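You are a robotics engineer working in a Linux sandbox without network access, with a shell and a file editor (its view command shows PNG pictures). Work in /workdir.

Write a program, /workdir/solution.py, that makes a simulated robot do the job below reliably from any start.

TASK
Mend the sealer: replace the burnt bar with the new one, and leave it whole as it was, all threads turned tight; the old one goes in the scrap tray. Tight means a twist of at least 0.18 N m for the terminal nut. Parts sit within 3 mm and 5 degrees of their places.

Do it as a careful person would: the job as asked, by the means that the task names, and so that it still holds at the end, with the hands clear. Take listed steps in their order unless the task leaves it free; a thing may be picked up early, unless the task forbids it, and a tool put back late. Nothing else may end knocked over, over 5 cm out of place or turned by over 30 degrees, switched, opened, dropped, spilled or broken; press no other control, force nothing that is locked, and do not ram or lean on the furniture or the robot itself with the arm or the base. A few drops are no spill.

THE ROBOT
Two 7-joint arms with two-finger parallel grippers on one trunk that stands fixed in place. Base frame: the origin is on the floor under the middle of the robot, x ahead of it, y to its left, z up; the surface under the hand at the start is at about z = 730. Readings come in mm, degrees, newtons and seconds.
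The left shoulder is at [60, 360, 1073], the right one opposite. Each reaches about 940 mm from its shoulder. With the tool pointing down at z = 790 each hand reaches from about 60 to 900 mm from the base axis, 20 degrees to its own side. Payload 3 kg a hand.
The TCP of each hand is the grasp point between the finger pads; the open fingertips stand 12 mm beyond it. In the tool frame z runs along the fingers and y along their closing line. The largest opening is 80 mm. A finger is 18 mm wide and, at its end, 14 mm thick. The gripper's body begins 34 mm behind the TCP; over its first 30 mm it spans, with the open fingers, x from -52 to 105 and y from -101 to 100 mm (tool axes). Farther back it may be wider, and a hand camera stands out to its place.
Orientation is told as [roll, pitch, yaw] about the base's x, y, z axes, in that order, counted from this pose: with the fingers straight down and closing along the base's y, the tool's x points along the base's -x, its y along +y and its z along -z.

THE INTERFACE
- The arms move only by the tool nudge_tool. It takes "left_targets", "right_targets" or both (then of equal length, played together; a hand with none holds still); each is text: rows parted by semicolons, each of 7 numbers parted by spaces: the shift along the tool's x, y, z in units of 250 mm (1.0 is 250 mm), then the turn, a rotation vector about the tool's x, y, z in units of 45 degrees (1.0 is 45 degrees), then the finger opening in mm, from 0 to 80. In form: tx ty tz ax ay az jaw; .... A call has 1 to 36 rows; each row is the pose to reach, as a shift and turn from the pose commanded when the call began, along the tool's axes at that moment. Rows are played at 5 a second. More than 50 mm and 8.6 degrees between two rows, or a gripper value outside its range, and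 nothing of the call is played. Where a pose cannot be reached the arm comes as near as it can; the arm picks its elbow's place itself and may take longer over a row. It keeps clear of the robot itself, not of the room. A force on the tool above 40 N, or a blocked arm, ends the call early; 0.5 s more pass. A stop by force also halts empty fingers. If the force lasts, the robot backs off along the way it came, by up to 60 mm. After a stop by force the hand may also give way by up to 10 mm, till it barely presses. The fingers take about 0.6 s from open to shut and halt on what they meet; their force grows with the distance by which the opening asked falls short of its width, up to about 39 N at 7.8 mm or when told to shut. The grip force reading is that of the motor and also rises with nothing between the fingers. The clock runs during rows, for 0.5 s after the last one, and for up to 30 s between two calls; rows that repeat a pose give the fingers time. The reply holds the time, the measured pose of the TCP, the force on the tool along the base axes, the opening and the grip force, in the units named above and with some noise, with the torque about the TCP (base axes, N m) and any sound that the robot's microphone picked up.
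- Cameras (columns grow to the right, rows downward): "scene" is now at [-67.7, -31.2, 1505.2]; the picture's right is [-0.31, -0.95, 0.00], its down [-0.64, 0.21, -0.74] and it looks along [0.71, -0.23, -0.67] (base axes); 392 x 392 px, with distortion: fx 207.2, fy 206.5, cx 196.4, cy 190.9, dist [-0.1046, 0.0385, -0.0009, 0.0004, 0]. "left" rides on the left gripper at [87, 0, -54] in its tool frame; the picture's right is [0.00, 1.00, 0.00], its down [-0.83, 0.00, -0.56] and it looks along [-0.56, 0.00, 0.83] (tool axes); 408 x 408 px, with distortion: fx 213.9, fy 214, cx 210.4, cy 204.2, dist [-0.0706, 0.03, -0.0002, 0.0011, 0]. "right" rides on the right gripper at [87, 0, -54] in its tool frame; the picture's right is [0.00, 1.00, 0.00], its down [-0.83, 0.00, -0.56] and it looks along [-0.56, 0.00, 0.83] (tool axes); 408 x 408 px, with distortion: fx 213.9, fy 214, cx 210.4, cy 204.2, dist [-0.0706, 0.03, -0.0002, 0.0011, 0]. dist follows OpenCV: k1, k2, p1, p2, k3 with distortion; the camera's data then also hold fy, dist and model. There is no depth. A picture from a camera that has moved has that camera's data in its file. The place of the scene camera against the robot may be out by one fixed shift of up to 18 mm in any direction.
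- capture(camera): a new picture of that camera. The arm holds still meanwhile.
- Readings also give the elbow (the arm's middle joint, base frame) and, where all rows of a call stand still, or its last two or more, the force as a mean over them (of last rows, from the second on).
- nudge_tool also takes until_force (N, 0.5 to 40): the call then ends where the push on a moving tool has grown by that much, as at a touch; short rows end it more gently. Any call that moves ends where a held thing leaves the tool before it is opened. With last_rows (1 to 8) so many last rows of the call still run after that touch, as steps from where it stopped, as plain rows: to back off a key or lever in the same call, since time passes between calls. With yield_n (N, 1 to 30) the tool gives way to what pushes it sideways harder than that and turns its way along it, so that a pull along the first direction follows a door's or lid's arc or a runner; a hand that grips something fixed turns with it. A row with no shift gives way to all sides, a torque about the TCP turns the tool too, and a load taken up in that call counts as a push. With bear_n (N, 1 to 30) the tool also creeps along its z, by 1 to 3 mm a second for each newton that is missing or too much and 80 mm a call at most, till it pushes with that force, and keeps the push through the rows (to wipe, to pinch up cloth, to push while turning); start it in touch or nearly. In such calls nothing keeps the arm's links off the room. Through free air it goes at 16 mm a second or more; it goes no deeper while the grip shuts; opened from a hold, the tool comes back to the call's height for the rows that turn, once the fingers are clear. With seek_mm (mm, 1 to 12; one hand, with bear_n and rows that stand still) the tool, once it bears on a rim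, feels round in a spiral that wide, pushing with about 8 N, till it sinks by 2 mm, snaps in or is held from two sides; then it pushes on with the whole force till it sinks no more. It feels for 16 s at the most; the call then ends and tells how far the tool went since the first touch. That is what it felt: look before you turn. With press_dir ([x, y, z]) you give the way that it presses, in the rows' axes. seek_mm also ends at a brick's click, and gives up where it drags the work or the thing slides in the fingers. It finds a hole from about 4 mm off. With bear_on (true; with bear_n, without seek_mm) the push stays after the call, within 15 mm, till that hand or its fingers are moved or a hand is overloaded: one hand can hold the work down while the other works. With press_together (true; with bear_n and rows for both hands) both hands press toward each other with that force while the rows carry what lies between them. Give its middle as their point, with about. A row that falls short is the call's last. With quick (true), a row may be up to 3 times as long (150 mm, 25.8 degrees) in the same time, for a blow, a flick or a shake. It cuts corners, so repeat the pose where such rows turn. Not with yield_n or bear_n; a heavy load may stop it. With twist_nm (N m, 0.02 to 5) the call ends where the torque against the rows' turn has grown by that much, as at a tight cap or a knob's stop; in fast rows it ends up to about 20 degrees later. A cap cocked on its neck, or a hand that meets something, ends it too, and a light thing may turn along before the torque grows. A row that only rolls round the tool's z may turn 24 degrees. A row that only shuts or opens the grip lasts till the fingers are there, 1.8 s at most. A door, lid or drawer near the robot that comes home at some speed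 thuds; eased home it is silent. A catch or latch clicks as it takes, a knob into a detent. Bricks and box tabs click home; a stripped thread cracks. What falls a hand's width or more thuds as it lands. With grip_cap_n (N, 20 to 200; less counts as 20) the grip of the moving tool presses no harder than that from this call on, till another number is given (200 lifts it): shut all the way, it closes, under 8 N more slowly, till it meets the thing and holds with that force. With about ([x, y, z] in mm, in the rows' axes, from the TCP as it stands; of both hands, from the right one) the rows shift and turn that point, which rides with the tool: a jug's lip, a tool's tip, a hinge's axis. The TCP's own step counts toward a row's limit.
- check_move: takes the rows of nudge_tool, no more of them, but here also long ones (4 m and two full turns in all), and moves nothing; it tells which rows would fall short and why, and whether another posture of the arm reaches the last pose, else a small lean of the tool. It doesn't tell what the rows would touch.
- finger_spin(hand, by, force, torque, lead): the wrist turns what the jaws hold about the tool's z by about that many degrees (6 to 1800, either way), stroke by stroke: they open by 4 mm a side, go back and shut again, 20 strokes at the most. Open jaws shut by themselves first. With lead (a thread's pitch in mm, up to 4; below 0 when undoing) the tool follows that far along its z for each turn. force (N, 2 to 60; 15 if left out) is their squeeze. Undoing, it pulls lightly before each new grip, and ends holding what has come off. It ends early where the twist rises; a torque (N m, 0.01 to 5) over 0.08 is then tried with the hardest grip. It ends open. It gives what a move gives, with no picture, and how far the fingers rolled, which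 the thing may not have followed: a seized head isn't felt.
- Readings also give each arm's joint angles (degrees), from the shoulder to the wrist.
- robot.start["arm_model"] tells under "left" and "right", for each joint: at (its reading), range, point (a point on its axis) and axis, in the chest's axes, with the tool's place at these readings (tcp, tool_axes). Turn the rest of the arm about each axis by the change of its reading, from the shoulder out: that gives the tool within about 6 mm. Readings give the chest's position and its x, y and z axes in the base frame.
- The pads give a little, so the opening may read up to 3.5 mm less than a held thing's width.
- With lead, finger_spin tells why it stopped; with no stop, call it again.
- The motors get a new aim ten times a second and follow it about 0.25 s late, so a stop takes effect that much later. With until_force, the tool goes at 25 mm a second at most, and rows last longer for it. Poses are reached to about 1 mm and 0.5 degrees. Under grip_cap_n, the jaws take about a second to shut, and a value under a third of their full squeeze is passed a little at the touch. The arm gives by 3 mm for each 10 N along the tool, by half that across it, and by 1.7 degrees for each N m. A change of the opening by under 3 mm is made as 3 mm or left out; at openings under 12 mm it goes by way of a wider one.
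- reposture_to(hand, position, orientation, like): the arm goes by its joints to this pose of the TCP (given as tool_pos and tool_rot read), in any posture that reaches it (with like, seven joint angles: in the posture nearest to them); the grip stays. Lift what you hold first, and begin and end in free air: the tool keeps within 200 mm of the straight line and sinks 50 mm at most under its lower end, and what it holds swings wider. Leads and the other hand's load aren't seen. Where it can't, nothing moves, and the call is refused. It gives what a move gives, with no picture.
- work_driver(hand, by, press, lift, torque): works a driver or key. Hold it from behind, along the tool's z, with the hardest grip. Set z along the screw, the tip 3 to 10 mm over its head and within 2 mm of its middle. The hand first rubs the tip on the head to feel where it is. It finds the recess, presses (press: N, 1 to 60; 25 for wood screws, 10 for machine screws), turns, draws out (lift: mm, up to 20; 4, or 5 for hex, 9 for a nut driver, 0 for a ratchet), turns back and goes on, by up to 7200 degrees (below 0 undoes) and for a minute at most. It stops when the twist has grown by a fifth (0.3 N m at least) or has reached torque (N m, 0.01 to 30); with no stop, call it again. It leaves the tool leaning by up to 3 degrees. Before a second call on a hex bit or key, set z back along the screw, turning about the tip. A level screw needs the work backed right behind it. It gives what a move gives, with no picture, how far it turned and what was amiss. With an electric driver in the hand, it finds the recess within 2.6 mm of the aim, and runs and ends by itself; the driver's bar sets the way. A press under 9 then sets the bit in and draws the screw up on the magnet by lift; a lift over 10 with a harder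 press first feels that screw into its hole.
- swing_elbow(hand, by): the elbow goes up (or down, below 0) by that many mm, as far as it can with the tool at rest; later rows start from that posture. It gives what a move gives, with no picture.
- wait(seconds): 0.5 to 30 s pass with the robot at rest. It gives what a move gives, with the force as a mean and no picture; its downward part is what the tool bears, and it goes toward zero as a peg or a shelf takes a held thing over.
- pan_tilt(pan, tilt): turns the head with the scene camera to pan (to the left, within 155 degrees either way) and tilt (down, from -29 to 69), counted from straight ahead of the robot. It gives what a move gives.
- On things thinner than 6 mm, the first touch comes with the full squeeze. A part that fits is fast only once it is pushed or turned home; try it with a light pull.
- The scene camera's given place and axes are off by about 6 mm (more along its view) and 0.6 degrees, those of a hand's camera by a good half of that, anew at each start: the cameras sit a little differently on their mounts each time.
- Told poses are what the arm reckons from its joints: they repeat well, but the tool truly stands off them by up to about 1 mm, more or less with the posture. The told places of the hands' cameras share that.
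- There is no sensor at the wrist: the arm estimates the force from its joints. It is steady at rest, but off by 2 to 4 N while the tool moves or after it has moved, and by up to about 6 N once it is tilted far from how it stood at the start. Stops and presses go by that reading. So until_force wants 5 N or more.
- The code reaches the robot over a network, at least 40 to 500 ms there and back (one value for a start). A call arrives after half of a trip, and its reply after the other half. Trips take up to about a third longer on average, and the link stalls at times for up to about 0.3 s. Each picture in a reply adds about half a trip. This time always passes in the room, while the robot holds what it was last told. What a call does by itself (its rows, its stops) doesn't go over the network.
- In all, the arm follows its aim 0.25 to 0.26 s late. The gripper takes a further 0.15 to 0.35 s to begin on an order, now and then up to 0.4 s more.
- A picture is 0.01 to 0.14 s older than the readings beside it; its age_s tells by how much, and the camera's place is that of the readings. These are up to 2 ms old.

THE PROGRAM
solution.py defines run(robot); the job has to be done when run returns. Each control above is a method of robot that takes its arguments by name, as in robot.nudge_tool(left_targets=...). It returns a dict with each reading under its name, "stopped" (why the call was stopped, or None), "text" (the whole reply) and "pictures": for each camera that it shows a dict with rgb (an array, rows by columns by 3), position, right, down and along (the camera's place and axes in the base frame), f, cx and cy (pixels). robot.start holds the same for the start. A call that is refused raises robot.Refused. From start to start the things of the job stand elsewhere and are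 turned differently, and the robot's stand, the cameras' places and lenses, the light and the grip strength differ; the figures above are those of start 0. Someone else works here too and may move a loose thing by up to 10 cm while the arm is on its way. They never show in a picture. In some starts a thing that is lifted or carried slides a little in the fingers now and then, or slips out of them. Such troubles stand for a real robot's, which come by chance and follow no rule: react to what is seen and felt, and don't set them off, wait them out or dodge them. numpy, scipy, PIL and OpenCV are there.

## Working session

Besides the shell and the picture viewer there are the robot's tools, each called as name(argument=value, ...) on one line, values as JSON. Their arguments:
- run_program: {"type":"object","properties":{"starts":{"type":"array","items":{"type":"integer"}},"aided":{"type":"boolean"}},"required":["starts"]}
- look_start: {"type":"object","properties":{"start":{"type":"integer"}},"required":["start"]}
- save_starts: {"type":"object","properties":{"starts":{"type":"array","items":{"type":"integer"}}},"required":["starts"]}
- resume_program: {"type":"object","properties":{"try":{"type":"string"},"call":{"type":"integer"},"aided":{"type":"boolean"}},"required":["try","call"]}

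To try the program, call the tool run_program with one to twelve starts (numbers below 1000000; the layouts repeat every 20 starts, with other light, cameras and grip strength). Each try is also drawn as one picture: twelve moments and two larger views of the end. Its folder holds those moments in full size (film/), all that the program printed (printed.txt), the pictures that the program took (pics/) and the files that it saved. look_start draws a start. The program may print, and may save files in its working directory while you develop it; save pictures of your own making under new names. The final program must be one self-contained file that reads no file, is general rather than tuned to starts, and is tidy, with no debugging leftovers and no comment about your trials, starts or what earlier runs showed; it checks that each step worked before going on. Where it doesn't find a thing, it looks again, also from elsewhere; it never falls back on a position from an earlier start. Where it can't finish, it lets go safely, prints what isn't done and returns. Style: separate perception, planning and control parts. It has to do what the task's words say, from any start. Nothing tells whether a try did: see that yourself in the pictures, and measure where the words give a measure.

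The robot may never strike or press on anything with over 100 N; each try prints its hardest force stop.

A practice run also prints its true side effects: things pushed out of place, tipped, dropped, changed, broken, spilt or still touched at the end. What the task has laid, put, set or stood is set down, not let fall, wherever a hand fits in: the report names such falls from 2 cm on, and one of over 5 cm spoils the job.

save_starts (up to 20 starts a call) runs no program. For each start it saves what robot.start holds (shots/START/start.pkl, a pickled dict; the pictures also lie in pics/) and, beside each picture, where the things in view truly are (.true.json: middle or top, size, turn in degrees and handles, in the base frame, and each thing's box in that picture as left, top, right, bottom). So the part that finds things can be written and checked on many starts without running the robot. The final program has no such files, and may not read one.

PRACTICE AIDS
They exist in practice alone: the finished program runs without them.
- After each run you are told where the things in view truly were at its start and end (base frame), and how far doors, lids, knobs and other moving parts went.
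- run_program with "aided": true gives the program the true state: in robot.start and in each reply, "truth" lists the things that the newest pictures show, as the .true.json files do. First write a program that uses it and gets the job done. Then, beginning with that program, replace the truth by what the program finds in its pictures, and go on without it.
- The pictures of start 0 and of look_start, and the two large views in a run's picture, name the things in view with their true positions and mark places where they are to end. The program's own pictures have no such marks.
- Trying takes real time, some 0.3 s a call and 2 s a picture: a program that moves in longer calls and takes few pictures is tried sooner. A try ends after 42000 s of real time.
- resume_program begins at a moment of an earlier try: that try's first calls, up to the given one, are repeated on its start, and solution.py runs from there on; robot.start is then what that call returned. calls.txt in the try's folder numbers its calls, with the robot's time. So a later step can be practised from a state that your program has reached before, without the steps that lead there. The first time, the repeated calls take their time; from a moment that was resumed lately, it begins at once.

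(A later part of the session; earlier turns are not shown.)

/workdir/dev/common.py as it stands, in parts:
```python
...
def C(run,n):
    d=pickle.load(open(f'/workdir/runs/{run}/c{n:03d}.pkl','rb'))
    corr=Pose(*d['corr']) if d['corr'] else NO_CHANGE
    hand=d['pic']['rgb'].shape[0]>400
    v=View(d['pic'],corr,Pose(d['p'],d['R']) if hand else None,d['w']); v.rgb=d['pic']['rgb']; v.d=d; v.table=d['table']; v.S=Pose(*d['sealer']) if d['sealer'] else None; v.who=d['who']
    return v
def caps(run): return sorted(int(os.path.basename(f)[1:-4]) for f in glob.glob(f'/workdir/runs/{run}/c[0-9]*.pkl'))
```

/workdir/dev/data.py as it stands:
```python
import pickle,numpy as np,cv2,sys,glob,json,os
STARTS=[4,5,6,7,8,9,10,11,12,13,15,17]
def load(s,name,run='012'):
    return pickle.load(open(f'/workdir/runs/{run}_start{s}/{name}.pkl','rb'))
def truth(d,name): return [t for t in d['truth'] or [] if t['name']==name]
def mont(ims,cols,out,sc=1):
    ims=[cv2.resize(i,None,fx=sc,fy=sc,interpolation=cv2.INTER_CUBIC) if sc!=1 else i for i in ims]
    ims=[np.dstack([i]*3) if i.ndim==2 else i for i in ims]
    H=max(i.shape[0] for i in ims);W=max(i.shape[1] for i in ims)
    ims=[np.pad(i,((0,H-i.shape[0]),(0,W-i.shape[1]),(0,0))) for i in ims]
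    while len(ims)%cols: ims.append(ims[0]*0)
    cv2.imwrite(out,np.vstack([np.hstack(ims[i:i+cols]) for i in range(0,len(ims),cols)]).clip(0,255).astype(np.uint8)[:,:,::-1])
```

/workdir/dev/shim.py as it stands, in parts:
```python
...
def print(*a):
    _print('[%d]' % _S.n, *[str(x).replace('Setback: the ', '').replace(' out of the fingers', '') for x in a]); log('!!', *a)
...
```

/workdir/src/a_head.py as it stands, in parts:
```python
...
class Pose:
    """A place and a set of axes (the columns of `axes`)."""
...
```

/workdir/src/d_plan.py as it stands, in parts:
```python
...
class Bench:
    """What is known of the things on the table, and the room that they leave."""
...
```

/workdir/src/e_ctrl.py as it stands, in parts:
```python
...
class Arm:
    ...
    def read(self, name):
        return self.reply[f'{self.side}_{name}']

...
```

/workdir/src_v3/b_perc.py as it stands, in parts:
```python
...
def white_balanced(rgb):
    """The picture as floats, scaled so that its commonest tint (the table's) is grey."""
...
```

run_program(starts=[40,41,44,49], aided=true)

```text
start 40: the program ran to its end; ended at 874 s after 277 calls; force stops 0; side effects: sealer bar burnt was dropped, not set down; picture: runs/025_start40/film.png
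truly, at the start (base frame, mm): new bar middle [533.0, -28.0, 747.0], turned -91.0 degrees; terminal nut middle [688.0, -45.0, 811.0], turned -90.0 degrees; terminal nut middle [688.0, -245.0, 811.0], turned -90.0 degrees; burnt bar middle [688.0, -145.0, 799.0], turned -90.0 degrees; sealer scrap top [542.0, -356.0, 734.0], turned -76.0 degrees; sealer press arm middle [688.0, -348.0, 987.0], turned to 100.0 degrees (shut 0.0, open 100.0); filling funnel middle [708.0, 190.0, 782.0], turned -90.0 degrees; scrap tray middle [542.0, -356.0, 741.0], turned -76.0 degrees; funnel rest middle [708.0, 190.0, 745.0], turned -90.0 degrees; thumb nut middle [568.0, 220.0, 737.0], turned -90.0 degrees; filling stand base middle [688.0, 350.0, 819.0], turned -90.0 degrees; bag sealer middle [685.0, -181.0, 788.0], turned -90.0 degrees; ring arm middle [553.0, 348.0, 738.0], turned 0.0 degrees; bar rest middle [533.0, -28.0, 736.0], turned -91.0 degrees; filling stand leaflet middle [927.0, 350.0, 863.0], turned -90.0 degrees; spacer sleeve middle [633.0, 475.0, 797.0], turned -90.0 degrees
truly, at the end (base frame, mm): new bar middle [533.0, -28.0, 747.0], turned -91.0 degrees; terminal nut middle [468.0, -46.0, 737.0], turned 24.0 degrees; burnt bar middle [595.0, -160.0, 735.0], turned -87.0 degrees; sealer scrap top [542.0, -356.0, 734.0], turned -76.0 degrees; filling funnel middle [708.0, 190.0, 782.0], turned -90.0 degrees; funnel rest middle [708.0, 190.0, 745.0], turned -90.0 degrees; thumb nut middle [568.0, 220.0, 737.0], turned -90.0 degrees; bar rest middle [533.0, -28.0, 736.0], turned -91.0 degrees; sealer leaflet middle [869.0, -147.0, 863.0], turned -87.0 degrees; bag sealer middle [685.0, -181.0, 788.0], turned -90.0 degrees; filling stand base middle [688.0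, 350.0, 819.0], turned -90.0 degrees; filling stand leaflet middle [927.0, 350.0, 863.0], turned -90.0 degrees; ring arm middle [553.0, 348.0, 738.0], turned 0.0 degrees; spacer sleeve middle [633.0, 475.0, 797.0], turned -90.0 degrees; bag spout middle [578.0, 545.0, 763.0], turned -90.0 degrees; sealer press arm middle [688.0, -348.0, 987.0], turned to 100.0 degrees (shut 0.0, open 100.0)
truly, parts that move: sealer press arm turns from 0 (shut) to 100 (open) degrees: 100 at the start, 100 to 100 on the way, 100 at the end
[90] outer nut slipped.
[149] burnt bar slipped.
[167] arm fell short of a pose.
[186] arm fell short of a pose.
[204] arm fell short of a pose.
[222] arm fell short of a pose.
[240] arm fell short of a pose.
[258] arm fell short of a pose.
[277] arm fell short of a pose.
[277] .py", line 1750, in _experiment
    job.mend()
    ~~~~~~~~^^
  File "solution.py", line 1664, in mend
    self.attempt(OLD_BAR, self.scrap_old_bar)
    ~~~~~~~~~~~~^^^^^^^^^^^^^^^^^^^^^^^^^^^^^
  File "solution.py", line 1657, in attempt
    raise Failed('trying again did not help')
<run_path>.Failed: trying again did not help

start 41: the program ran to its end; ended at 655 s after 247 calls; force stops 0; side effects: sealer bar burnt was dropped, not set down; picture: runs/025_start41/film.png
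truly, at the start (base frame, mm): new bar middle [595.0, -58.0, 747.0], turned -92.0 degrees; terminal nut middle [688.0, -45.0, 811.0], turned -90.0 degrees; terminal nut middle [688.0, -245.0, 811.0], turned -90.0 degrees; burnt bar middle [688.0, -145.0, 799.0], turned -90.0 degrees; sealer scrap top [497.0, -307.0, 734.0], turned -95.0 degrees; sealer press arm middle [688.0, -348.0, 987.0], turned to 100.0 degrees (shut 0.0, open 100.0); scrap tray middle [497.0, -307.0, 741.0], turned -95.0 degrees; bag sealer middle [685.0, -181.0, 788.0], turned -90.0 degrees; filling funnel middle [708.0, 190.0, 782.0], turned -90.0 degrees; thumb nut middle [568.0, 220.0, 737.0], turned -90.0 degrees; bar rest middle [595.0, -58.0, 736.0], turned -92.0 degrees; funnel rest middle [708.0, 190.0, 745.0], turned -90.0 degrees; ring arm middle [553.0, 347.0, 738.0], turned 0.0 degrees
truly, at the end (base frame, mm): 
truly, parts that move: sealer press arm turns from 0 (shut) to 100 (open) degrees: 100 at the start, 100 to 100 on the way, 100 at the end
[104] burnt bar slipped.
[130] new bar slipped.
[151] new bar slipped.
[167] hand has no room at the new bar.
[183] hand has no room at the new bar.
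[199] hand has no room at the new bar.
[215] hand has no room at the new bar.
[231] hand has no room at the new bar.
[247] hand has no room at the new bar.
[247] tion.py", line 1750, in _experiment
    job.mend()
    ~~~~~~~~^^
  File "solution.py", line 1665, in mend
    self.attempt(NEW_BAR, self.fit_new_bar)
    ~~~~~~~~~~~~^^^^^^^^^^^^^^^^^^^^^^^^^^^
  File "solution.py", line 1657, in attempt
    raise Failed('trying again did not help')
<run_path>.Failed: trying again did not help

start 44: the program ran to its end; ended at 3118 s after 1760 calls; force stops 7, the hardest at 50 N; side effects: none; picture: runs/025_start44/film.png
truly, at the start (base frame, mm): new bar middle [528.0, -97.0, 747.0], turned -89.0 degrees; terminal nut middle [688.0, -95.0, 811.0], turned -90.0 degrees; terminal nut middle [688.0, -295.0, 811.0], turned -90.0 degrees; burnt bar middle [688.0, -195.0, 799.0], turned -90.0 degrees; sealer scrap top [531.0, -404.0, 734.0], turned -73.0 degrees; sealer press arm middle [688.0, -398.0, 987.0], turned to 100.0 degrees (shut 0.0, open 100.0); scrap tray middle [531.0, -404.0, 741.0], turned -73.0 degrees; thumb nut middle [568.0, 170.0, 737.0], turned -90.0 degrees; bar rest middle [528.0, -97.0, 736.0], turned -89.0 degrees; filling funnel middle [708.0, 140.0, 782.0], turned -90.0 degrees; bag sealer middle [685.0, -231.0, 788.0], turned -90.0 degrees; funnel rest middle [708.0, 140.0, 745.0], turned -90.0 degrees; ring arm middle [553.0, 298.0, 738.0], turned 0.0 degrees; filling stand base middle [688.0, 300.0, 819.0], turned -90.0 degrees
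truly, at the end (base frame, mm): new bar middle [528.0, -97.0, 747.0], turned -89.0 degrees; terminal nut middle [688.0, -95.0, 811.0], turned -90.0 degrees; terminal nut middle [579.0, -251.0, 743.0], turned -180.0 degrees; burnt bar middle [688.0, -195.0, 799.0], turned -90.0 degrees; sealer scrap top [531.0, -404.0, 734.0], turned -73.0 degrees; bag sealer middle [685.0, -231.0, 788.0], turned -90.0 degrees; scrap tray middle [531.0, -404.0, 741.0], turned -73.0 degrees; bar rest middle [528.0, -97.0, 736.0], turned -89.0 degrees; sealer leaflet middle [902.0, -194.0, 863.0], turned -93.0 degrees; spacer sleeve middle [633.0, 425.0, 797.0], turned -90.0 degrees; ring arm middle [553.0, 298.0, 738.0], turned 0.0 degrees; bag spout middle [578.0, 495.0, 763.0], turned -90.0 degrees; thumb nut middle [568.0, 170.0, 737.0], turned -90.0 degrees; filling funnel middle [708.0, 140.0, 782.0], turned -90.0 degrees; funnel rest middle [708.0, 140.0, 745.0], turned -90.0 degrees; filling stand base middle [688.0, 300.0, 819.0], turned -90.0 degrees
truly, parts that move: sealer press arm turns from 0 (shut) to 100 (open) degrees: 100 at the start, 100 to 100 on the way, 100 at the end
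[63] inner nut slipped.
[309] inner nut could not be taken squarely.
[547] inner nut could not be taken squarely.
[786] inner nut could not be taken squarely.
[1029] inner nut could not be taken squarely.
[1271] inner nut could not be taken squarely.
[1512] inner nut could not be taken squarely.
[1760] inner nut could not be taken squarely.
[1760] , line 1750, in _experiment
    job.mend()
    ~~~~~~~~^^
  File "solution.py", line 1663, in mend
    self.attempt(NUTS[k], self.take_off_nut, k)
    ~~~~~~~~~~~~^^^^^^^^^^^^^^^^^^^^^^^^^^^^^^^
  File "solution.py", line 1657, in attempt
    raise Failed('trying again did not help')
<run_path>.Failed: trying again did not help

start 49: the program ran to its end; ended at 879 s after 317 calls; force stops 0; side effects: sealer bar burnt was dropped, not set down; picture: runs/025_start49/film.png
truly, at the start (base frame, mm): new bar middle [459.0, -40.0, 747.0], turned -102.0 degrees; terminal nut middle [638.0, -45.0, 811.0], turned -90.0 degrees; terminal nut middle [638.0, -245.0, 811.0], turned -90.0 degrees; burnt bar middle [638.0, -145.0, 799.0], turned -90.0 degrees; sealer scrap top [475.0, -350.0, 734.0], turned -71.0 degrees; sealer press arm middle [638.0, -348.0, 987.0], turned to 100.0 degrees (shut 0.0, open 100.0); filling funnel middle [658.0, 190.0, 782.0], turned -90.0 degrees; scrap tray middle [475.0, -350.0, 741.0], turned -71.0 degrees; funnel rest middle [658.0, 190.0, 745.0], turned -90.0 degrees; thumb nut middle [518.0, 220.0, 737.0], turned -90.0 degrees; bag sealer middle [635.0, -181.0, 788.0], turned -90.0 degrees; bar rest middle [459.0, -40.0, 736.0], turned -102.0 degrees; filling stand base middle [638.0, 350.0, 819.0], turned -90.0 degrees; ring arm middle [503.0, 348.0, 738.0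], turned 0.0 degrees; sealer leaflet middle [825.0, -136.0, 863.0], turned -82.0 degrees
truly, at the end (base frame, mm): new bar middle [459.0, -40.0, 747.0], turned -102.0 degrees; terminal nut middle [348.0, -224.0, 737.0], turned 40.0 degrees; terminal nut middle [549.0, -234.0, 737.0], turned 113.0 degrees; burnt bar middle [502.0, -235.0, 735.0], turned -77.0 degrees; sealer scrap top [474.0, -350.0, 734.0], turned -71.0 degrees; scrap tray middle [474.0, -350.0, 741.0], turned -71.0 degrees; bag sealer middle [635.0, -181.0, 788.0], turned -90.0 degrees; bar rest middle [459.0, -40.0, 736.0], turned -102.0 degrees; ring arm middle [503.0, 348.0, 738.0], turned 0.0 degrees; spacer sleeve middle [583.0, 475.0, 797.0], turned -90.0 degrees; sealer leaflet middle [825.0, -136.0, 863.0], turned -82.0 degrees; thumb nut middle [518.0, 220.0, 737.0], turned -90.0 degrees; bag spout middle [528.0, 545.0, 763.0], turned -90.0 degrees; filling funnel middle [658.0, 190.0, 782.0], turned -90.0 degrees; filling stand base middle [638.0, 350.0, 819.0], turned -90.0 degrees; funnel rest middle [658.0, 190.0, 745.0], turned -90.0 degrees
truly, parts that move: sealer press arm turns from 0 (shut) to 100 (open) degrees: 100 at the start, 100 to 100 on the way, 100 at the end
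[62] inner nut slipped.
[138] outer nut slipped.
[211] burnt bar slipped.
[227] hand has no room at the burnt bar.
[243] hand has no room at the burnt bar.
[259] hand has no room at the burnt bar.
[275] hand has no room at the burnt bar.
[285] burnt bar is not where it was.
[301] hand has no room at the burnt bar.
[317] hand has no room at the burnt bar.
[317] .py", line 1750, in _experiment
    job.mend()
    ~~~~~~~~^^
  File "solution.py", line 1664, in mend
    self.attempt(OLD_BAR, self.scrap_old_bar)
    ~~~~~~~~~~~~^^^^^^^^^^^^^^^^^^^^^^^^^^^^^
  File "solution.py", line 1657, in attempt
    raise Failed('trying again did not help')
<run_path>.Failed: trying again did not help
```

```bash
cd /workdir; cat > dev/tr.sh <<'E'
#!/bin/bash
# tr.sh run from to : compact trace
awk -v a=$2 -v b=$3 '/^[0-9]/{n=$1} n>=a && n<=b' runs/$1/trace.txt | grep -v ' captu ' | grep -v 'nudge travel<look<look_past_load<survey' | grep -v '# tray\|# sealer by bed\|# bed' | sed -e 's/  */ /g' -e "s/{'until_force': \([0-9.]*\)}/uf\1/" -e 's/stopped in row//; s/(right hand): //; s/force on the tool changed by as much as was asked/TOUCH/; s/ nudge//; s/ T [-0-9.]*//' | cut -c1-${4:-200}
E
chmod +x dev/tr.sh; dev/tr.sh 025_start40 148 168 260; echo; dev/tr.sh 025_start41 129 168
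```

```text
148 497.1 feel<lift_old_bar<scrap_old_bar<_experiment uf10.0 [687.5, -144.5, 838.6] [0.2, 0.0, 90.3] F [-0.7, -0.4, -1.1] w 23.5 j [-14.7, 43.5] 
 # INJECT (scrap_old_bar burnt bar) 9
149 501.4 travel<look<look_past_load<lay_in_tray [637.7, -144.6, 846.6] [0.0, 0.0, 104.0] F [-1.5, -1.4, -1.3] w 0.0 j [-16.5, 39.0] 
 # !! Setback: the burnt bar slipped out of the fingers.
150 503.1 set_opening<draw_back<clear_hands<_experiment [637.7, -144.6, 846.6] [0.0, 0.0, 104.0] F [-1.3, -1.5, -1.1] w 8.1 j [-16.5, 39.0] 
151 505.3 feel<draw_back<clear_hands<_experiment uf12.0 [637.5, -144.5, 871.3] [0.0, 0.0, 104.0] F [-0.8, -0.5, 0.2] w 8.1 j [-15.1, 41.5] 
 # bar burnt bar [0.28 0.26 0.23 0.23 0.18] None [0. 0.]
 # bar new bar [0.78 0.77 0.59 0.38 0.35] ([532.83 -27.47 751.58] 88.85 0.51) [1. 0.99]
 # bare bar burnt bar 0.38 [ 797.61 -207.17 801.9 ] 90.00
158 524.0 travel<look<_look_at_bar<inspect [825.4, -231.8, 976.2] [0.2, 0.0, 90.3] F [-1.9, -1.0, -0.1] w 80.0 j [-19.0, 75.8] 
160 528.4 travel<look<_look_at_bar<inspect [769.5, -231.2, 906.9] [0.1, 0.0, 90.2] F [-1.4, -0.8, 1.0] w 80.0 j [-19.0, 58.2] 
 # taped [ 797.79 -207.37 791.8 ] 92.44 [ 0.01 -0.01 1. ] [0. 0.24] 0.01
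 # bare 24.00 [ 799.12 -210.08 800.74] 92.44 [ 0.18 -0.05 0.98] [0.21 0.26] 0.11 0.04
 # bare 10.00 [ 807.73 -210.49 792.12] 92.53 [-0.22 -0.05 0.98] [0.63 0.49] 0.45 0.09
 # bar burnt bar [0.09 0.09 0.08 0.07 0.05] None [0. 0.]
 # bare bar burnt bar 0.20 [ 812.61 -219.67 753.9 ] 93.00
 # bare bar burnt bar 0.31 [ 595.11 -159.67 741.9 ] 93.00
162 538.9 travel<look<_look_at_bar<inspect [624.4, -182.5, 884.3] [0.1, 0.0, 92.8] F [-1.0, -0.1, 1.0] w 80.0 j [-17.6, 41.3] 
163 540.6 travel<look<_look_at_bar<inspect [624.3, -183.3, 836.2] [0.1, 0.0, 92.8] F [-2.0, 0.0, 1.6] w 80.0 j [-21.4, 36.5] 
165 543.1 travel<look<_look_at_bar<inspect [568.5, -186.4, 826.6] [0.0, 0.0, 92.8] F [-0.7, 0.0, 0.5] w 80.0 j [-21.6, 30.0] 
 # taped [ 599.21 -161.52 747.99] 91.72 [ 0.01 -0.05 1. ] [0.05 0.02] 0.00
 # bare 24.00 [ 594.88 -159.65 738.12] 93.59 [-0.05 -0. 1. ] [0.81 0.87] 0.27 0.00
 # bare 10.00 [ 597.72 -155.79 739.18] 93.33 [-0.04 0.13 0.99] [0.44 0.17] 0.27 0.00
 # bar burnt bar [0.12 0.12 0.1 0.09 0.09] None [0. 0.]
 # bare bar burnt bar 0.32 [ 550.11 -147.17 801.9 ] 93.00
 # taped [ 544.61 -123.76 778.04] 84.50 [-0.11 -0.25 0.96] [0.27 0.14] 0.03
 # bare 24.00 [ 544.62 -130.27 783.97] 91.24 [-0.07 0.02 1. ] [0.08 0.31] 0.63 0.00
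 # bare 10.00 [ 559.22 -150.96 831.08] 87.65 [ 0.03 -0.21 0.98] [0. 0.16] 0.34 0.02
 # bare bar burnt bar 0.27 [742.61 117.83 801.9 ] 0.00
167 551.6 travel<look<_look_at_bar<inspect [732.0, 87.8, 885.5] [-0.1, 0.4, 165.0] F [-0.9, -0.3, -1.5] w 80.0 j [-30.4, 82.5] ['right hand out of reach, approached as far as the arm can: row 28 (row 28: the arm is stretched; short by 10.0 mm and 2.0 degrees)'
 # !! Setback: the arm fell short of a pose.
168 552.9 set_opening<draw_back<clear_hands<_experiment [731.3, 88.5, 885.2] [-0.1, 0.4, 165.0] F [-1.1, -0.1, -0.9] w 80.0 j [-30.2, 82.4] 

 # bar in hand [-15.45 -0.84 2.25] [ 7.88 0.59 -0.07] [1. 1.]
 # INJECT (fit_new_bar new bar) 18
130 421.1 travel<thread_bar_on_studs<fit_new_bar<_experiment [687.0, -160.6, 846.3] [-7.6, -0.3, 89.9] F [-1.6, -2.3, 0.2] w 0.0 j [-39.6, 37.9] 
 # !! Setback: the new bar slipped out of the fingers.
131 422.3 set_opening<draw_back<clear_hands<_experiment [687.0, -160.5, 846.4] [-7.6, -0.3, 89.9] F [-1.4, -2.3, 0.2] w 7.9 j [-39.6, 37.9] 
132 424.3 feel<draw_back<clear_hands<_experiment uf12.0 [683.7, -160.8, 871.5] [-7.6, -0.3, 89.9] F [1.0, -1.5, -1.4] w 7.9 j [-37.4, 39.5] 
 # bar burnt bar [0.21 0.2 0.19 0.17 0.17] None [0. 0.]
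 # bar new bar [0.19 0.17 0.16 0.14 0.12] None [0. 0.]
 # bare bar new bar 0.46 [ 858.16 -317.64 754.4 ] 171.00
 # bare bar new bar 0.45 [ 653.16 -147.64 802.4 ] 87.00
139 441.3 travel<look<_look_at_bar<inspect [679.3, -174.0, 866.5] [-0.2, 0.0, 87.0] F [0.5, -1.3, 0.6] w 79.7 j [-40.0, 51.1] 
141 443.0 travel<look<_look_at_bar<inspect [624.3, -171.8, 866.6] [0.1, -0.1, 86.8] F [0.1, -2.0, -0.3] w 79.7 j [-38.7, 45.8] 
 # taped [ 658.86 -118.57 801.66] 89.89 [-0.22 0. 0.98] [0.25 0.75] 0.00
 # bare 24.00 [ 658.43 -148.27 800.26] 89.99 [-0.27 -0. 0.96] [1. 1.] 0.65 0.00
 # lies new bar [ 661.17 -148.27 790.65] 89.99 [ 0.27 0. -0.96] [-102.99 26.85 -3.82 97.01 26.67 -3.69] False
143 445.0 travel<look<_look_at_bar<inspect [685.6, -173.1, 873.2] [0.2, -0.1, 89.7] F [-1.0, -2.2, -0.8] w 79.7 j [-39.6, 53.1] 
145 446.7 travel<look<_look_at_bar<inspect [631.1, -173.3, 858.0] [0.0, -0.1, 90.2] F [1.2, -2.6, 1.9] w 79.7 j [-40.3, 45.9] 
 # taped [ 659.2 -120.66 802.17] 89.86 [-0.18 0. 0.98] [0.23 0.59] 0.00
 # bare 24.00 [ 658.55 -148.45 801.12] 89.94 [-0.24 0. 0.97] [1. 1.] 0.68 0.00
 # lies new bar [ 660.99 -148.47 791.43] 89.94 [ 0.24 -0. -0.97] [-103.19 27.11 -2.74 96.81 26.77 -3.2 ] False
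 # grip ([ 657.69 -148.44 804.52] [ 89.94 -14.15 0.13] 24.00 40.00) False
147 448.2 travel<take<pick_up<fetch [650.5, -148.2, 831.6] [-14.1, 0.1, 90.1] F [0.1, -1.5, 0.9] w 39.8 j [-57.2, 30.2] 
148 450.4 feel<approach<take<pick_up uf8.0 [657.9, -148.8, 804.5] [-14.0, 0.1, 90.1] F [-1.8, -0.8, 1.6] w 39.8 j [-60.7, 29.7] 
149 451.8 set_opening<grip<take<pick_up [658.0, -149.2, 804.0] [-14.0, 0.1, 90.1] F [-2.0, -0.7, 1.3] w 23.5 j [-60.7, 29.6] 
150 453.1 feel<take<pick_up<fetch uf10.0 [657.9, -148.9, 816.0] [-14.0, 0.1, 90.1] F [-1.6, -2.1, -1.8] w 23.5 j [-59.2, 30.3] 
151 456.9 travel<set_down<park<pick_up [523.8, -113.4, 816.0] [-22.0, 0.1, 90.0] F [-0.9, -2.9, -0.4] w 0.0 j [-85.0, 19.2]  14 the held thing left the tool 
 # !! Setback: the new bar slipped out of the fingers.
152 458.2 set_opening<draw_back<clear_hands<_experiment [523.9, -113.4, 815.7] [-21.8, 0.1, 90.0] F [-0.6, -2.1, -0.1] w 7.9 j [-84.7, 19.3] 
153 460.2 feel<draw_back<clear_hands<_experiment uf12.0 [514.0, -112.9, 839.5] [-21.8, 0.1, 90.0] F [-1.2, -2.2, -0.6] w 7.9 j [-78.9, 18.6] 
 # bar burnt bar [0.21 0.2 0.2 0.18 0.17] None [0. 0.]
 # bar new bar [0.83 0.71 0.47 0.32 0.29] ([ 584.55 -117.28 740.07] 90.35 0.98) [1. 1.]
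160 476.5 travel<look<measure_sealer<fetch [687.4, -120.2, 855.7] [-0.2, 0.3, -85.1] F [-0.2, -1.8, 0.2] w 60.0 j [-12.2, 45.7] 
162 481.6 travel<look<measure_sealer<fetch [688.4, -169.8, 856.4] [-0.1, 0.0, 90.2] F [0.5, -0.9, 0.8] w 60.0 j [-40.6, 51.5] 
164 484.0 travel<look<_look_at_bar<inspect [612.3, -142.0, 824.9] [-0.2, 0.1, 90.2] F [-0.3, -2.9, 1.3] w 79.9 j [-44.5, 42.9] 
166 485.8 travel<look<_look_at_bar<inspect [557.0, -143.1, 804.9] [0.2, 0.0, 90.6] F [1.9, -2.6, 0.5] w 79.9 j [-46.7, 36.5] 
 # taped [ 585.35 -117.23 740.58] 90.23 [0. 0. 1.] [1. 1.] 1.00
 # lies new bar [ 585.35 -117.23 740.58] 90.23 [0. 0. 1.] [-71.75 102.41 -53.63 128.25 102.89 -54.01] False
 # grip None True
 # !! Setback: the hand has no room at the new bar.
168 492.2 set_opening<draw_back<clear_hands<_experiment [557.1, -142.9, 805.1] [0.3, -0.1, 90.6] F [1.7, -2.5, 0.6] w 79.9 j [-46.6, 36.6] 
```

```bash
cd /workdir; cat >> dev/common.py <<'E'
def pics(run,ns,out='v/a.png',cols=4,sc=1,gamma=.6,maps=()):
    ims=[]
    for n in ns:
        v=C(run,n); ims.append(255*(v.rgb/255.)**gamma)
        for m in maps: x=v.maps[m]; ims.append(255*(x-x.min())/(x.max()-x.min()+1e-6))
    mont(ims,cols,'/workdir/'+out,sc)
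def bench(v):
    B=Bench(); d=v.d; B.table=d['table']; B.sealer=v.S; B.tray=d['tray'] and Pose(*d['tray']); B.rest=d['rest'] and Pose(*d['rest']); B.mounted=set(d['mounted']); B.loose={k:Pose(*x) for k,x in d['loose'].items()}; return B
def verbose():
    global log
    def log(*a): print('   #',*[np.round(x,2) if isinstance(x,(float,np.floating)) else x for x in a])
E
python3 - <<'E'
exec(open('/workdir/dev/common.py').read())
ims=[]
for run,ns in (('025_start40',(153,155,164,166)),('025_start41',(134,144,165,167))):
    for n in ns: ims.append(255*(C(run,n).rgb/255.)**.6)
print([n for n in caps('025_start49') if n>211][:8],[n for n in caps('025_start44') if n>63][:12])
ns=[n for n in caps('025_start49') if n>211][:8]
ims+=[255*(C('025_start49',n).rgb/255.)**.6 for n in (ns[0],ns[-2])]
ns=[n for n in caps('025_start44') if n>63][:12]
ims+=[255*(C('025_start44',n).rgb/255.)**.6 for n in (ns[0],ns[5])]
mont(ims,4,'v/a.png')
E
dev/tr.sh 025_start44 62 125 | cut -c1-170; dev/tr.sh 025_start49 210 227 | grep '#'
```

```text
[215, 217, 219, 221, 223, 225, 227, 231] [67, 69, 71, 73, 75, 77, 79, 81, 83, 94, 96, 98]
62 196.5 feel<unscrew<take_off_nut<_experiment uf6.0 [686.9, -295.9, 838.5] [0.0, -0.1, -51.9] F [-0.2, 0.4, -1.3] w 26.2 j [10.1, 38.8] 
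 # INJECT (take_off_nut inner nut) 11
63 200.7 travel<set_down<park<take_off_nut [578.2, -264.5, 846.7] [0.2, -0.1, -0.2] F [0.6, 1.6, 1.0] w 0.0 j [1.8, 29.4] ['heard: thud']
 # !! Setback: the inner nut slipped out of the fingers.
64 202.1 set_opening<draw_back<clear_hands<_experiment [578.2, -264.5, 846.6] [0.2, -0.1, -0.2] F [0.6, 1.8, 1.0] w 8.0 j [1.8, 29.4] 
65 204.0 feel<draw_back<clear_hands<_experiment uf12.0 [578.1, -264.5, 871.8] [0.2, -0.1, -0.2] F [0.7, 0.3, 0.0] w 8.0 j [1.5, 32.6] 
 # bar new bar [0.76 0.76 0.59 0.39 0.35] ([528.26 -97.13 752.24] 90.87 0.82) [1. 0.98]
 # spots ((0.52 [ 573.58 -248.31 730.3 ]) (0.25 [ 638.08 -224.31 730.3 ]) (0.23 [ 684.58 -216.81 798.3 ]) (0.22 [ 638.08 -200.31 730.3 ]) (0.20 [ 537.58 -221.31 730.3 ]))
72 219.7 travel<look<_look_at_nut<inspect [572.5, -248.6, 784.7] [0.2, 0.0, -59.8] F [2.4, 2.0, 1.7] w 80.0 j [12.4, 22.2] 
74 223.5 travel<look<_look_at_nut<inspect [573.5, -248.0, 785.3] [0.0, 0.3, 60.0] F [1.6, -0.7, 1.8] w 80.0 j [-15.4, 23.3] 
76 225.8 travel<look<_look_at_nut<inspect [573.9, -248.5, 774.8] [0.2, 0.0, -0.1] F [-0.2, -0.2, 1.7] w 80.0 j [-1.0, 20.8] 
 # match 0.61 [ 572.83 -238.56 744.1 ] [0. 1. 0.]
 # nut inner nut [ 573.58 -248.31 730.3 ] ([ 572.83 -238.56 744.1 ] [0. 1. 0.])
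78 229.2 travel<look<_look_at_nut<inspect [572.7, -247.6, 785.3] [-0.1, 0.1, -60.3] F [0.6, -1.3, 0.3] w 80.0 j [13.0, 22.8] 
80 233.1 travel<look<_look_at_nut<inspect [572.9, -246.7, 785.0] [-0.1, 0.1, 60.2] F [1.1, 0.8, 0.7] w 80.0 j [-14.7, 22.8] 
82 235.5 travel<look<_look_at_nut<inspect [572.7, -247.7, 776.0] [0.1, 0.2, 0.0] F [2.1, -1.2, 0.9] w 80.0 j [-0.4, 21.3] 
 # match 0.62 [ 572.83 -238.31 744.1 ] [0. 1. 0.]
 # nut inner nut [ 572.83 -247.31 730.3 ] ([ 572.83 -238.31 744.1 ] [0. 1. 0.])
 # grip ([ 572.83 -243.31 748.1 ] [-0. 0. 0.] 15.00 32.00) False
84 239.0 travel<take<pick_up<fetch [572.6, -243.0, 775.7] [-0.1, -0.2, 0.2] F [1.2, -2.1, 1.3] w 32.0 j [-0.9, 20.8] 
85 240.9 feel<approach<take<pick_up uf8.0 [572.8, -242.7, 748.1] [-0.1, -0.2, 0.2] F [-0.5, -0.1, 2.0] w 32.0 j [-1.0, 17.9] 
86 241.7 approach<take<pick_up<fetch [573.2, -243.4, 748.0] [0.0, 0.1, -0.1] F [1.4, 0.1, 2.0] w 32.0 j [-0.7, 18.3] 
87 243.3 set_opening<grip<take<pick_up [573.0, -243.4, 747.9] [0.0, 0.1, -0.1] F [1.2, 0.0, 2.0] w 14.7 j [-0.7, 18.3] 
88 244.7 feel<take<pick_up<fetch uf10.0 [573.4, -243.5, 759.6] [0.0, 0.1, -0.1] F [-0.6, 0.8, 0.1] w 14.7 j [-0.6, 19.5] 
89 245.5 travel<set_down<park<pick_up [577.2, -250.8, 764.7] [0.0, 0.2, -0.1] F [-1.5, 0.4, 0.3] w 14.7 j [-0.6, 20.4] 
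90 248.7 feel<set_down<park<pick_up uf6.0 [578.6, -251.5, 748.0] [0.0, 0.1, -0.1] F [1.0, 1.1, 3.3] w 14.7 j [-0.6, 18.7] 13 the TOUCH 
 # set down inner nut True [0.58 0. 0.1 ]
91 250.1 set_opening<set_down<park<pick_up [578.6, -251.5, 747.9] [0.0, 0.1, -0.1] F [1.1, 1.1, 3.4] w 31.7 j [-0.6, 18.7] 
92 251.7 set_down<park<pick_up<fetch [578.2, -251.6, 777.5] [0.0, 0.1, -0.1] F [0.3, 0.3, 0.5] w 31.7 j [-0.6, 21.8] 
93 253.9 travel<look<_look_at_nut<inspect [578.2, -255.1, 786.0] [0.1, 0.2, -60.1] F [1.0, 0.1, -0.9] w 80.0 j [13.6, 23.1] 
95 257.9 travel<look<_look_at_nut<inspect [578.1, -255.4, 804.7] [-0.1, 0.1, 60.4] F [0.6, -0.2, -0.3] w 80.0 j [-12.0, 25.1] 
97 260.2 travel<look<_look_at_nut<inspect [578.6, -254.8, 774.7] [0.3, 0.0, -0.2] F [0.0, 0.9, 2.0] w 80.0 j [0.8, 21.1] 
 # match 0.60 [ 578.43 -244.66 744.1 ] [0. 1. 0.]
 # nut inner nut [ 578.43 -255.16 730.3 ] ([ 578.43 -244.66 744.1 ] [0. 1. 0.])
 # grip ([ 578.43 -249.66 748.1 ] [-0. 0. 0.] 15.00 32.00) False
99 263.8 travel<take<pick_up<fetch [577.9, -249.7, 776.2] [-0.2, 0.2, 0.1] F [1.4, -0.3, 0.2] w 31.7 j [0.2, 21.9] 
100 265.9 feel<approach<take<pick_up uf8.0 [579.2, -249.8, 748.6] [-0.2, 0.2, 0.1] F [0.1, -0.4, 2.5] w 31.7 j [0.2, 19.1] 
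101 266.7 approach<take<pick_up<fetch [578.5, -250.0, 748.3] [0.0, -0.5, 0.1] F [0.2, -0.8, 2.8] w 31.7 j [0.3, 17.9] 
102 268.1 set_opening<grip<take<pick_up [578.5, -250.0, 748.0] [0.0, -0.5, 0.1] F [0.8, -0.7, 3.0] w 15.0 j [0.2, 17.9] 
103 269.5 feel<take<pick_up<fetch uf10.0 [578.0, -250.0, 760.0] [0.0, -0.5, 0.1] F [0.9, -0.1, -1.0] w 14.7 j [0.2, 19.1] 
104 270.2 travel<set_down<park<pick_up [578.3, -251.7, 763.7] [0.3, 0.0, -0.5] F [1.4, 0.2, -0.1] w 14.7 j [0.7, 20.0] 
105 273.6 feel<set_down<park<pick_up uf6.0 [577.8, -251.1, 748.4] [0.0, 0.1, -0.1] F [0.3, -0.6, 1.4] w 14.7 j [0.4, 18.6] 13 the TOUCH 
 # set down inner nut True [-0.17 0.66 0.4 ]
106 274.9 set_opening<set_down<park<pick_up [577.9, -251.1, 748.4] [0.0, 0.1, -0.1] F [0.3, -0.3, 1.7] w 31.7 j [0.4, 18.6] 
107 276.5 set_down<park<pick_up<fetch [577.8, -252.3, 778.4] [0.0, 0.1, -0.1] F [1.3, -0.2, 1.0] w 31.7 j [0.4, 21.8] 
108 278.8 travel<look<_look_at_nut<inspect [577.9, -254.5, 784.9] [-0.4, 0.0, -60.1] F [-0.5, -0.7, -0.4] w 79.7 j [14.0, 23.6] 
110 282.8 travel<look<_look_at_nut<inspect [578.0, -254.6, 805.2] [0.2, 0.2, 60.3] F [-0.7, 0.1, 0.9] w 79.7 j [-11.0, 25.5] 
112 285.2 travel<look<_look_at_nut<inspect [577.4, -253.9, 775.1] [0.2, -0.1, 0.0] F [0.6, -1.7, 1.4] w 79.7 j [1.4, 21.1] 
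 # match 0.61 [ 577.67 -244.01 744.1 ] [0. 1. 0.]
 # nut inner nut [ 577.67 -254.51 730.3 ] ([ 577.67 -244.01 744.1 ] [0. 1. 0.])
 # grip ([ 577.67 -249.01 748.1 ] [-0. 0. 0.] 15.00 32.00) False
114 288.9 travel<take<pick_up<fetch [577.6, -248.8, 776.5] [0.1, -0.1, 0.0] F [-0.3, -0.2, 1.3] w 31.7 j [1.3, 21.3] 
115 291.0 feel<approach<take<pick_up uf8.0 [578.5, -249.2, 748.3] [0.1, -0.1, 0.0] F [-0.8, 0.3, 3.2] w 31.7 j [1.4, 18.4] 
116 291.8 approach<take<pick_up<fetch [577.2, -248.6, 747.5] [0.1, -0.1, 0.0] F [0.3, -0.8, 2.4] w 31.7 j [1.4, 18.2] 
117 292.8 approach<take<pick_up<fetch [578.6, -249.2, 748.7] [-0.3, 0.1, -0.1] F [-0.9, 0.8, 1.9] w 31.7 j [1.1, 18.9] 
118 293.8 approach<take<pick_up<fetch [577.4, -249.2, 747.2] [0.1, -0.1, 0.0] F [0.6, 0.0, 1.6] w 31.7 j [1.3, 18.2] 
119 295.1 set_opening<grip<take<pick_up [577.4, -249.0, 747.2] [0.1, -0.1, 0.0] F [0.2, -0.1, 2.2] w 14.7 j [1.4, 18.2] 
120 296.5 feel<take<pick_up<fetch uf10.0 [577.0, -249.1, 759.6] [0.1, -0.1, 0.0] F [-0.5, -0.1, -1.1] w 14.7 j [1.3, 19.4] 
121 297.3 travel<set_down<park<pick_up [577.0, -251.7, 763.4] [0.1, -0.1, 0.0] F [0.0, 1.2, -1.1] w 14.7 j [1.3, 19.8] 
122 300.6 feel<set_down<park<pick_up uf6.0 [577.9, -251.4, 747.0] [-0.3, 0.1, 0.0] F [0.8, -0.9, 0.5] w 14.7 j [1.0, 18.7] 13 the TOUCH 
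 # set down inner nut True [ 0.31 -0. -0.21]
123 302.0 set_opening<set_down<park<pick_up [578.0, -251.4, 747.0] [-0.3, 0.1, 0.0] F [0.8, -0.8, 0.5] w 31.7 j [1.0, 18.6] 
124 303.6 set_down<park<pick_up<fetch [577.5, -251.5, 777.2] [-0.3, 0.1, 0.0] F [0.7, -0.3, -0.4] w 31.7 j [0.9, 21.8] 
125 305.9 travel<look<_look_at_nut<inspect [578.0, -255.1, 785.2] [0.1, 0.3, -60.1] F [-0.5, 0.6, -0.1] w 80.0 j [15.5, 23.2] 
 # INJECT (scrap_old_bar burnt bar) 20
 # !! Setback: the burnt bar slipped out of the fingers.
 # bar burnt bar [0.68 0.59 0.46 0.44 0.29] ([ 502.67 -236.08 738.39] 103.05 0.82) [0.98 0.81]
 # bar new bar [0.77 0.71 0.62 0.37 0.28] ([459.04 -39.26 753.16] 78.19 0.23) [1. 1.]
 # taped [ 492.69 -237.57 752.14] 106.11 [-0.05 -0.14 0.99] [0.65 0.17] 0.10
 # bare 24.00 [ 502.74 -235.75 739.37] 102.92 [0.02 0.04 1. ] [0.63 0.81] 0.71 0.07
 # lies burnt bar [ 502.51 -236.14 729.38] 102.92 [-0.02 -0.04 -1. ] [-189.18 113.42 -61.68 5.78 157.51 -68.36] False
 # grip None True
 # !! Setback: the hand has no room at the burnt bar.
```

View /workdir/v/a.png

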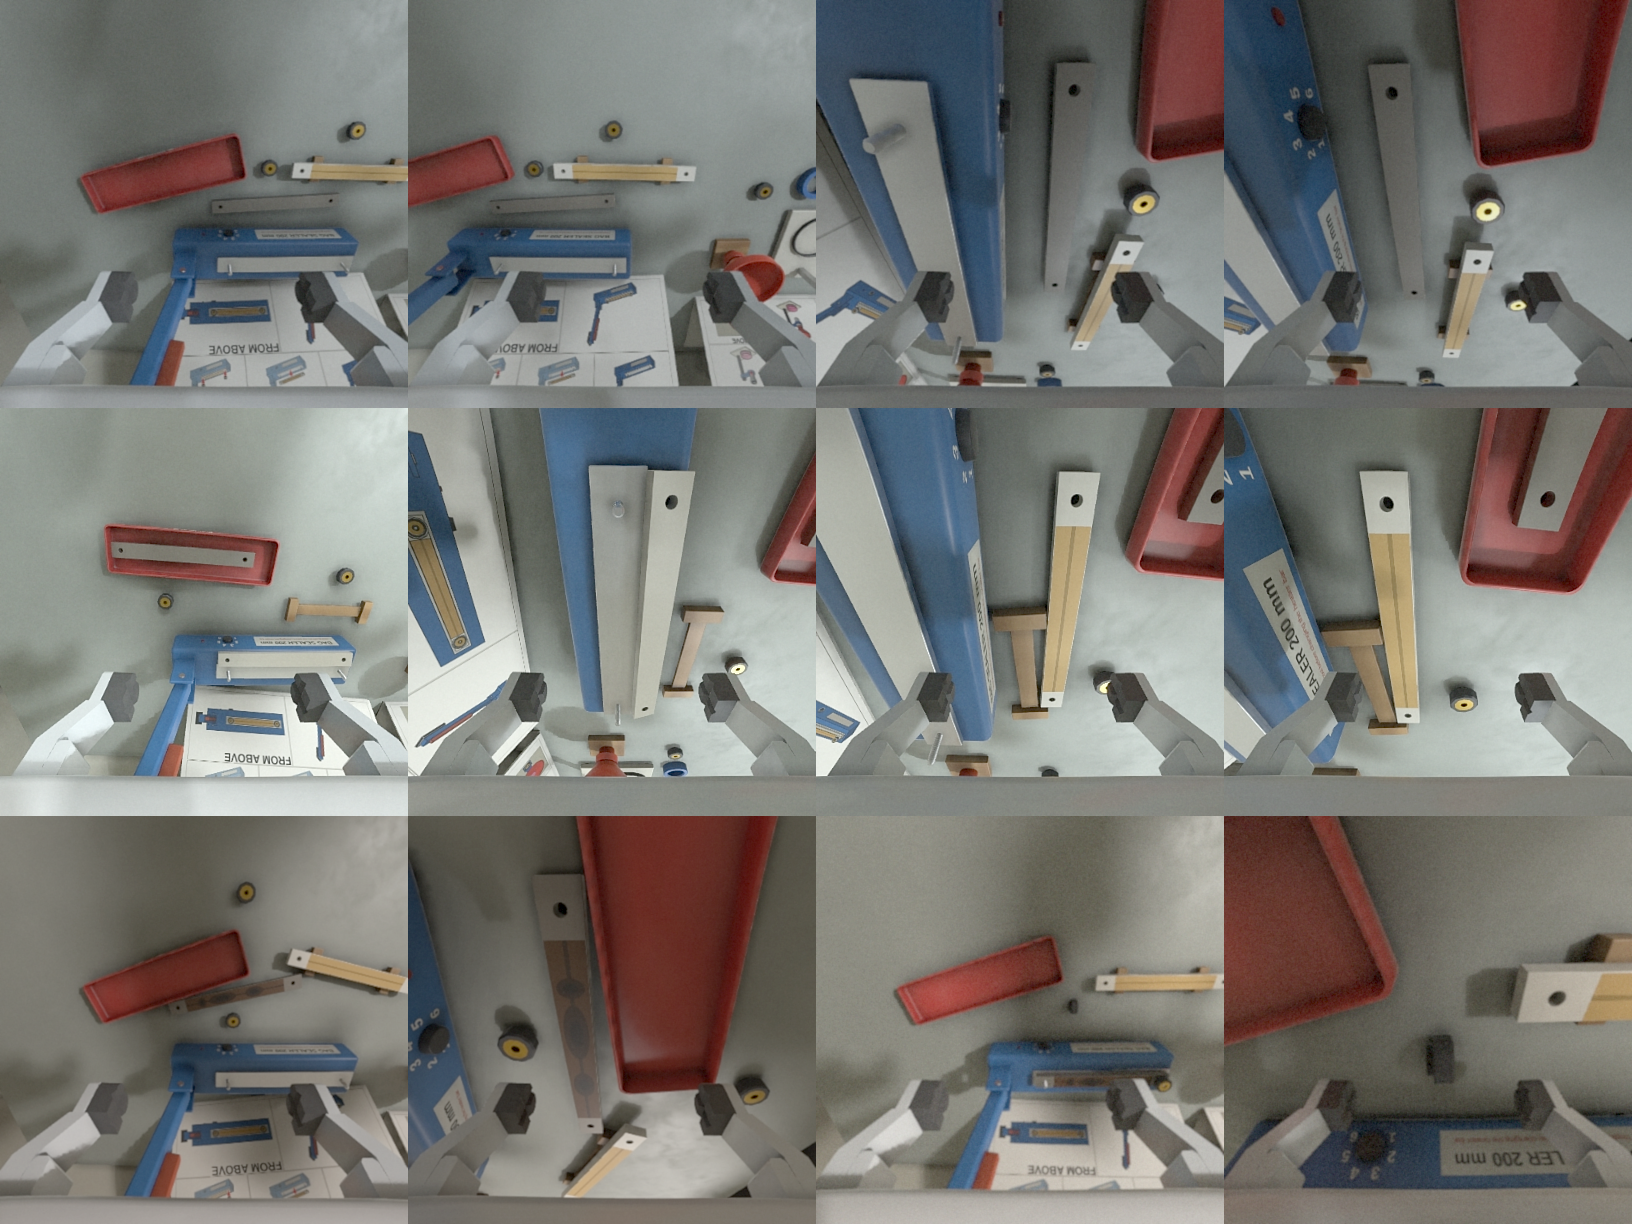

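```bash
cd /workdir; dev/tr.sh 025_start41 103 122 | grep '#' | cut -c1-150; grep -h "captu" runs/025_start49/trace.txt | head -0; grep "park" runs/025_start49/trace.txt | grep feel | cut -c1-190; cat > /tmp/b1.py <<'E'
exec(open('/workdir/dev/common.py').read())
ims=[]
n20=[n for n in caps('024_start20') if n>140]
for run,n in (('025_start40',153),('025_start40',166),('025_start41',134),('025_start49',225),('024_start20',n20[1]),('024_start20',n20[-1])):
    v=C(run,n); c=white_balanced(v.rgb); L=np.log(cv2.GaussianBlur(c,(0,0),.8)+4); red=L[...,0]-L[...,1]; mag=(L[...,0]+L[...,2])/2-L[...,1]; w=L[...,0]-L[...,2]
    ims+= [128+800*red,128+800*mag,128+500*w]
mont(ims,6,'v/a.png',.7)
E
python3 /tmp/b1.py
```

```text
 # INJECT (scrap_old_bar burnt bar) 28
 # !! Setback: the burnt bar slipped out of the fingers.
 # bar burnt bar [0.21 0.2 0.19 0.16 0.16] None [0. 0.]
 # bar new bar [0.82 0.8 0.59 0.37 0.32] ([595.37 -58.4 753. ] 88.15 0.28) [1. 1.]
 # bare bar burnt bar 0.36 [ 495.47 -315.35 754.4 ] 87.00
 # taped [ 497.59 -294.33 743.29] 86.19 [-0.03 -0.01 1. ] [0.05 0.57] 0.01
 # bare 24.00 [ 495.84 -321.74 743.23] 86.00 [-0.01 0. 1. ] [0.97 0.89] 0.41 0.00
 # lies burnt bar [ 495.9 -321.76 733.23] 86.00 [ 0.01 -0. -1. ] [-276.15 199.4 -61.07 -76.65 185.35 -61.27] False
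93 288.2 nudge feel<set_down<park<fetch {'until_force': 6.0} [538.0, -234.3, 745.6] [-0.1, -6.2, 0.2] F [0.3, 0.6, 1.2] T -0.15 w 26.9 j [-17.3, 5.6] 13 (right hand): the force on the tool c
112 328.2 nudge feel<set_down<park<take_off_nut {'until_force': 6.0} [528.5, -234.4, 743.9] [0.0, 0.2, 0.1] F [0.3, 0.1, 1.0] T 0.04 w 27.1 j [-27.8, 15.9] 13 (right hand): the force on the 
168 523.4 nudge feel<set_down<park<fetch {'until_force': 6.0} [347.7, -207.3, 746.5] [0.1, 47.9, 90.0] F [1.8, 0.0, 1.7] T -0.33 w 26.9 j [-53.2, 63.9] 14 (right hand): the force on the tool
182 556.0 nudge feel<set_down<park<pick_up {'until_force': 6.0} [348.2, -222.6, 744.9] [0.1, 47.9, 89.9] F [0.3, 0.1, 0.4] T -0.04 w 26.9 j [-55.8, 63.7] 14 (right hand): the force on the to
196 583.9 nudge feel<set_down<park<take_off_nut {'until_force': 6.0} [347.6, -225.1, 745.2] [0.0, 0.1, 0.2] F [0.3, 1.1, 0.6] T 0.06 w 26.2 j [-21.0, -5.2] 13 (right hand): the force on the 
```

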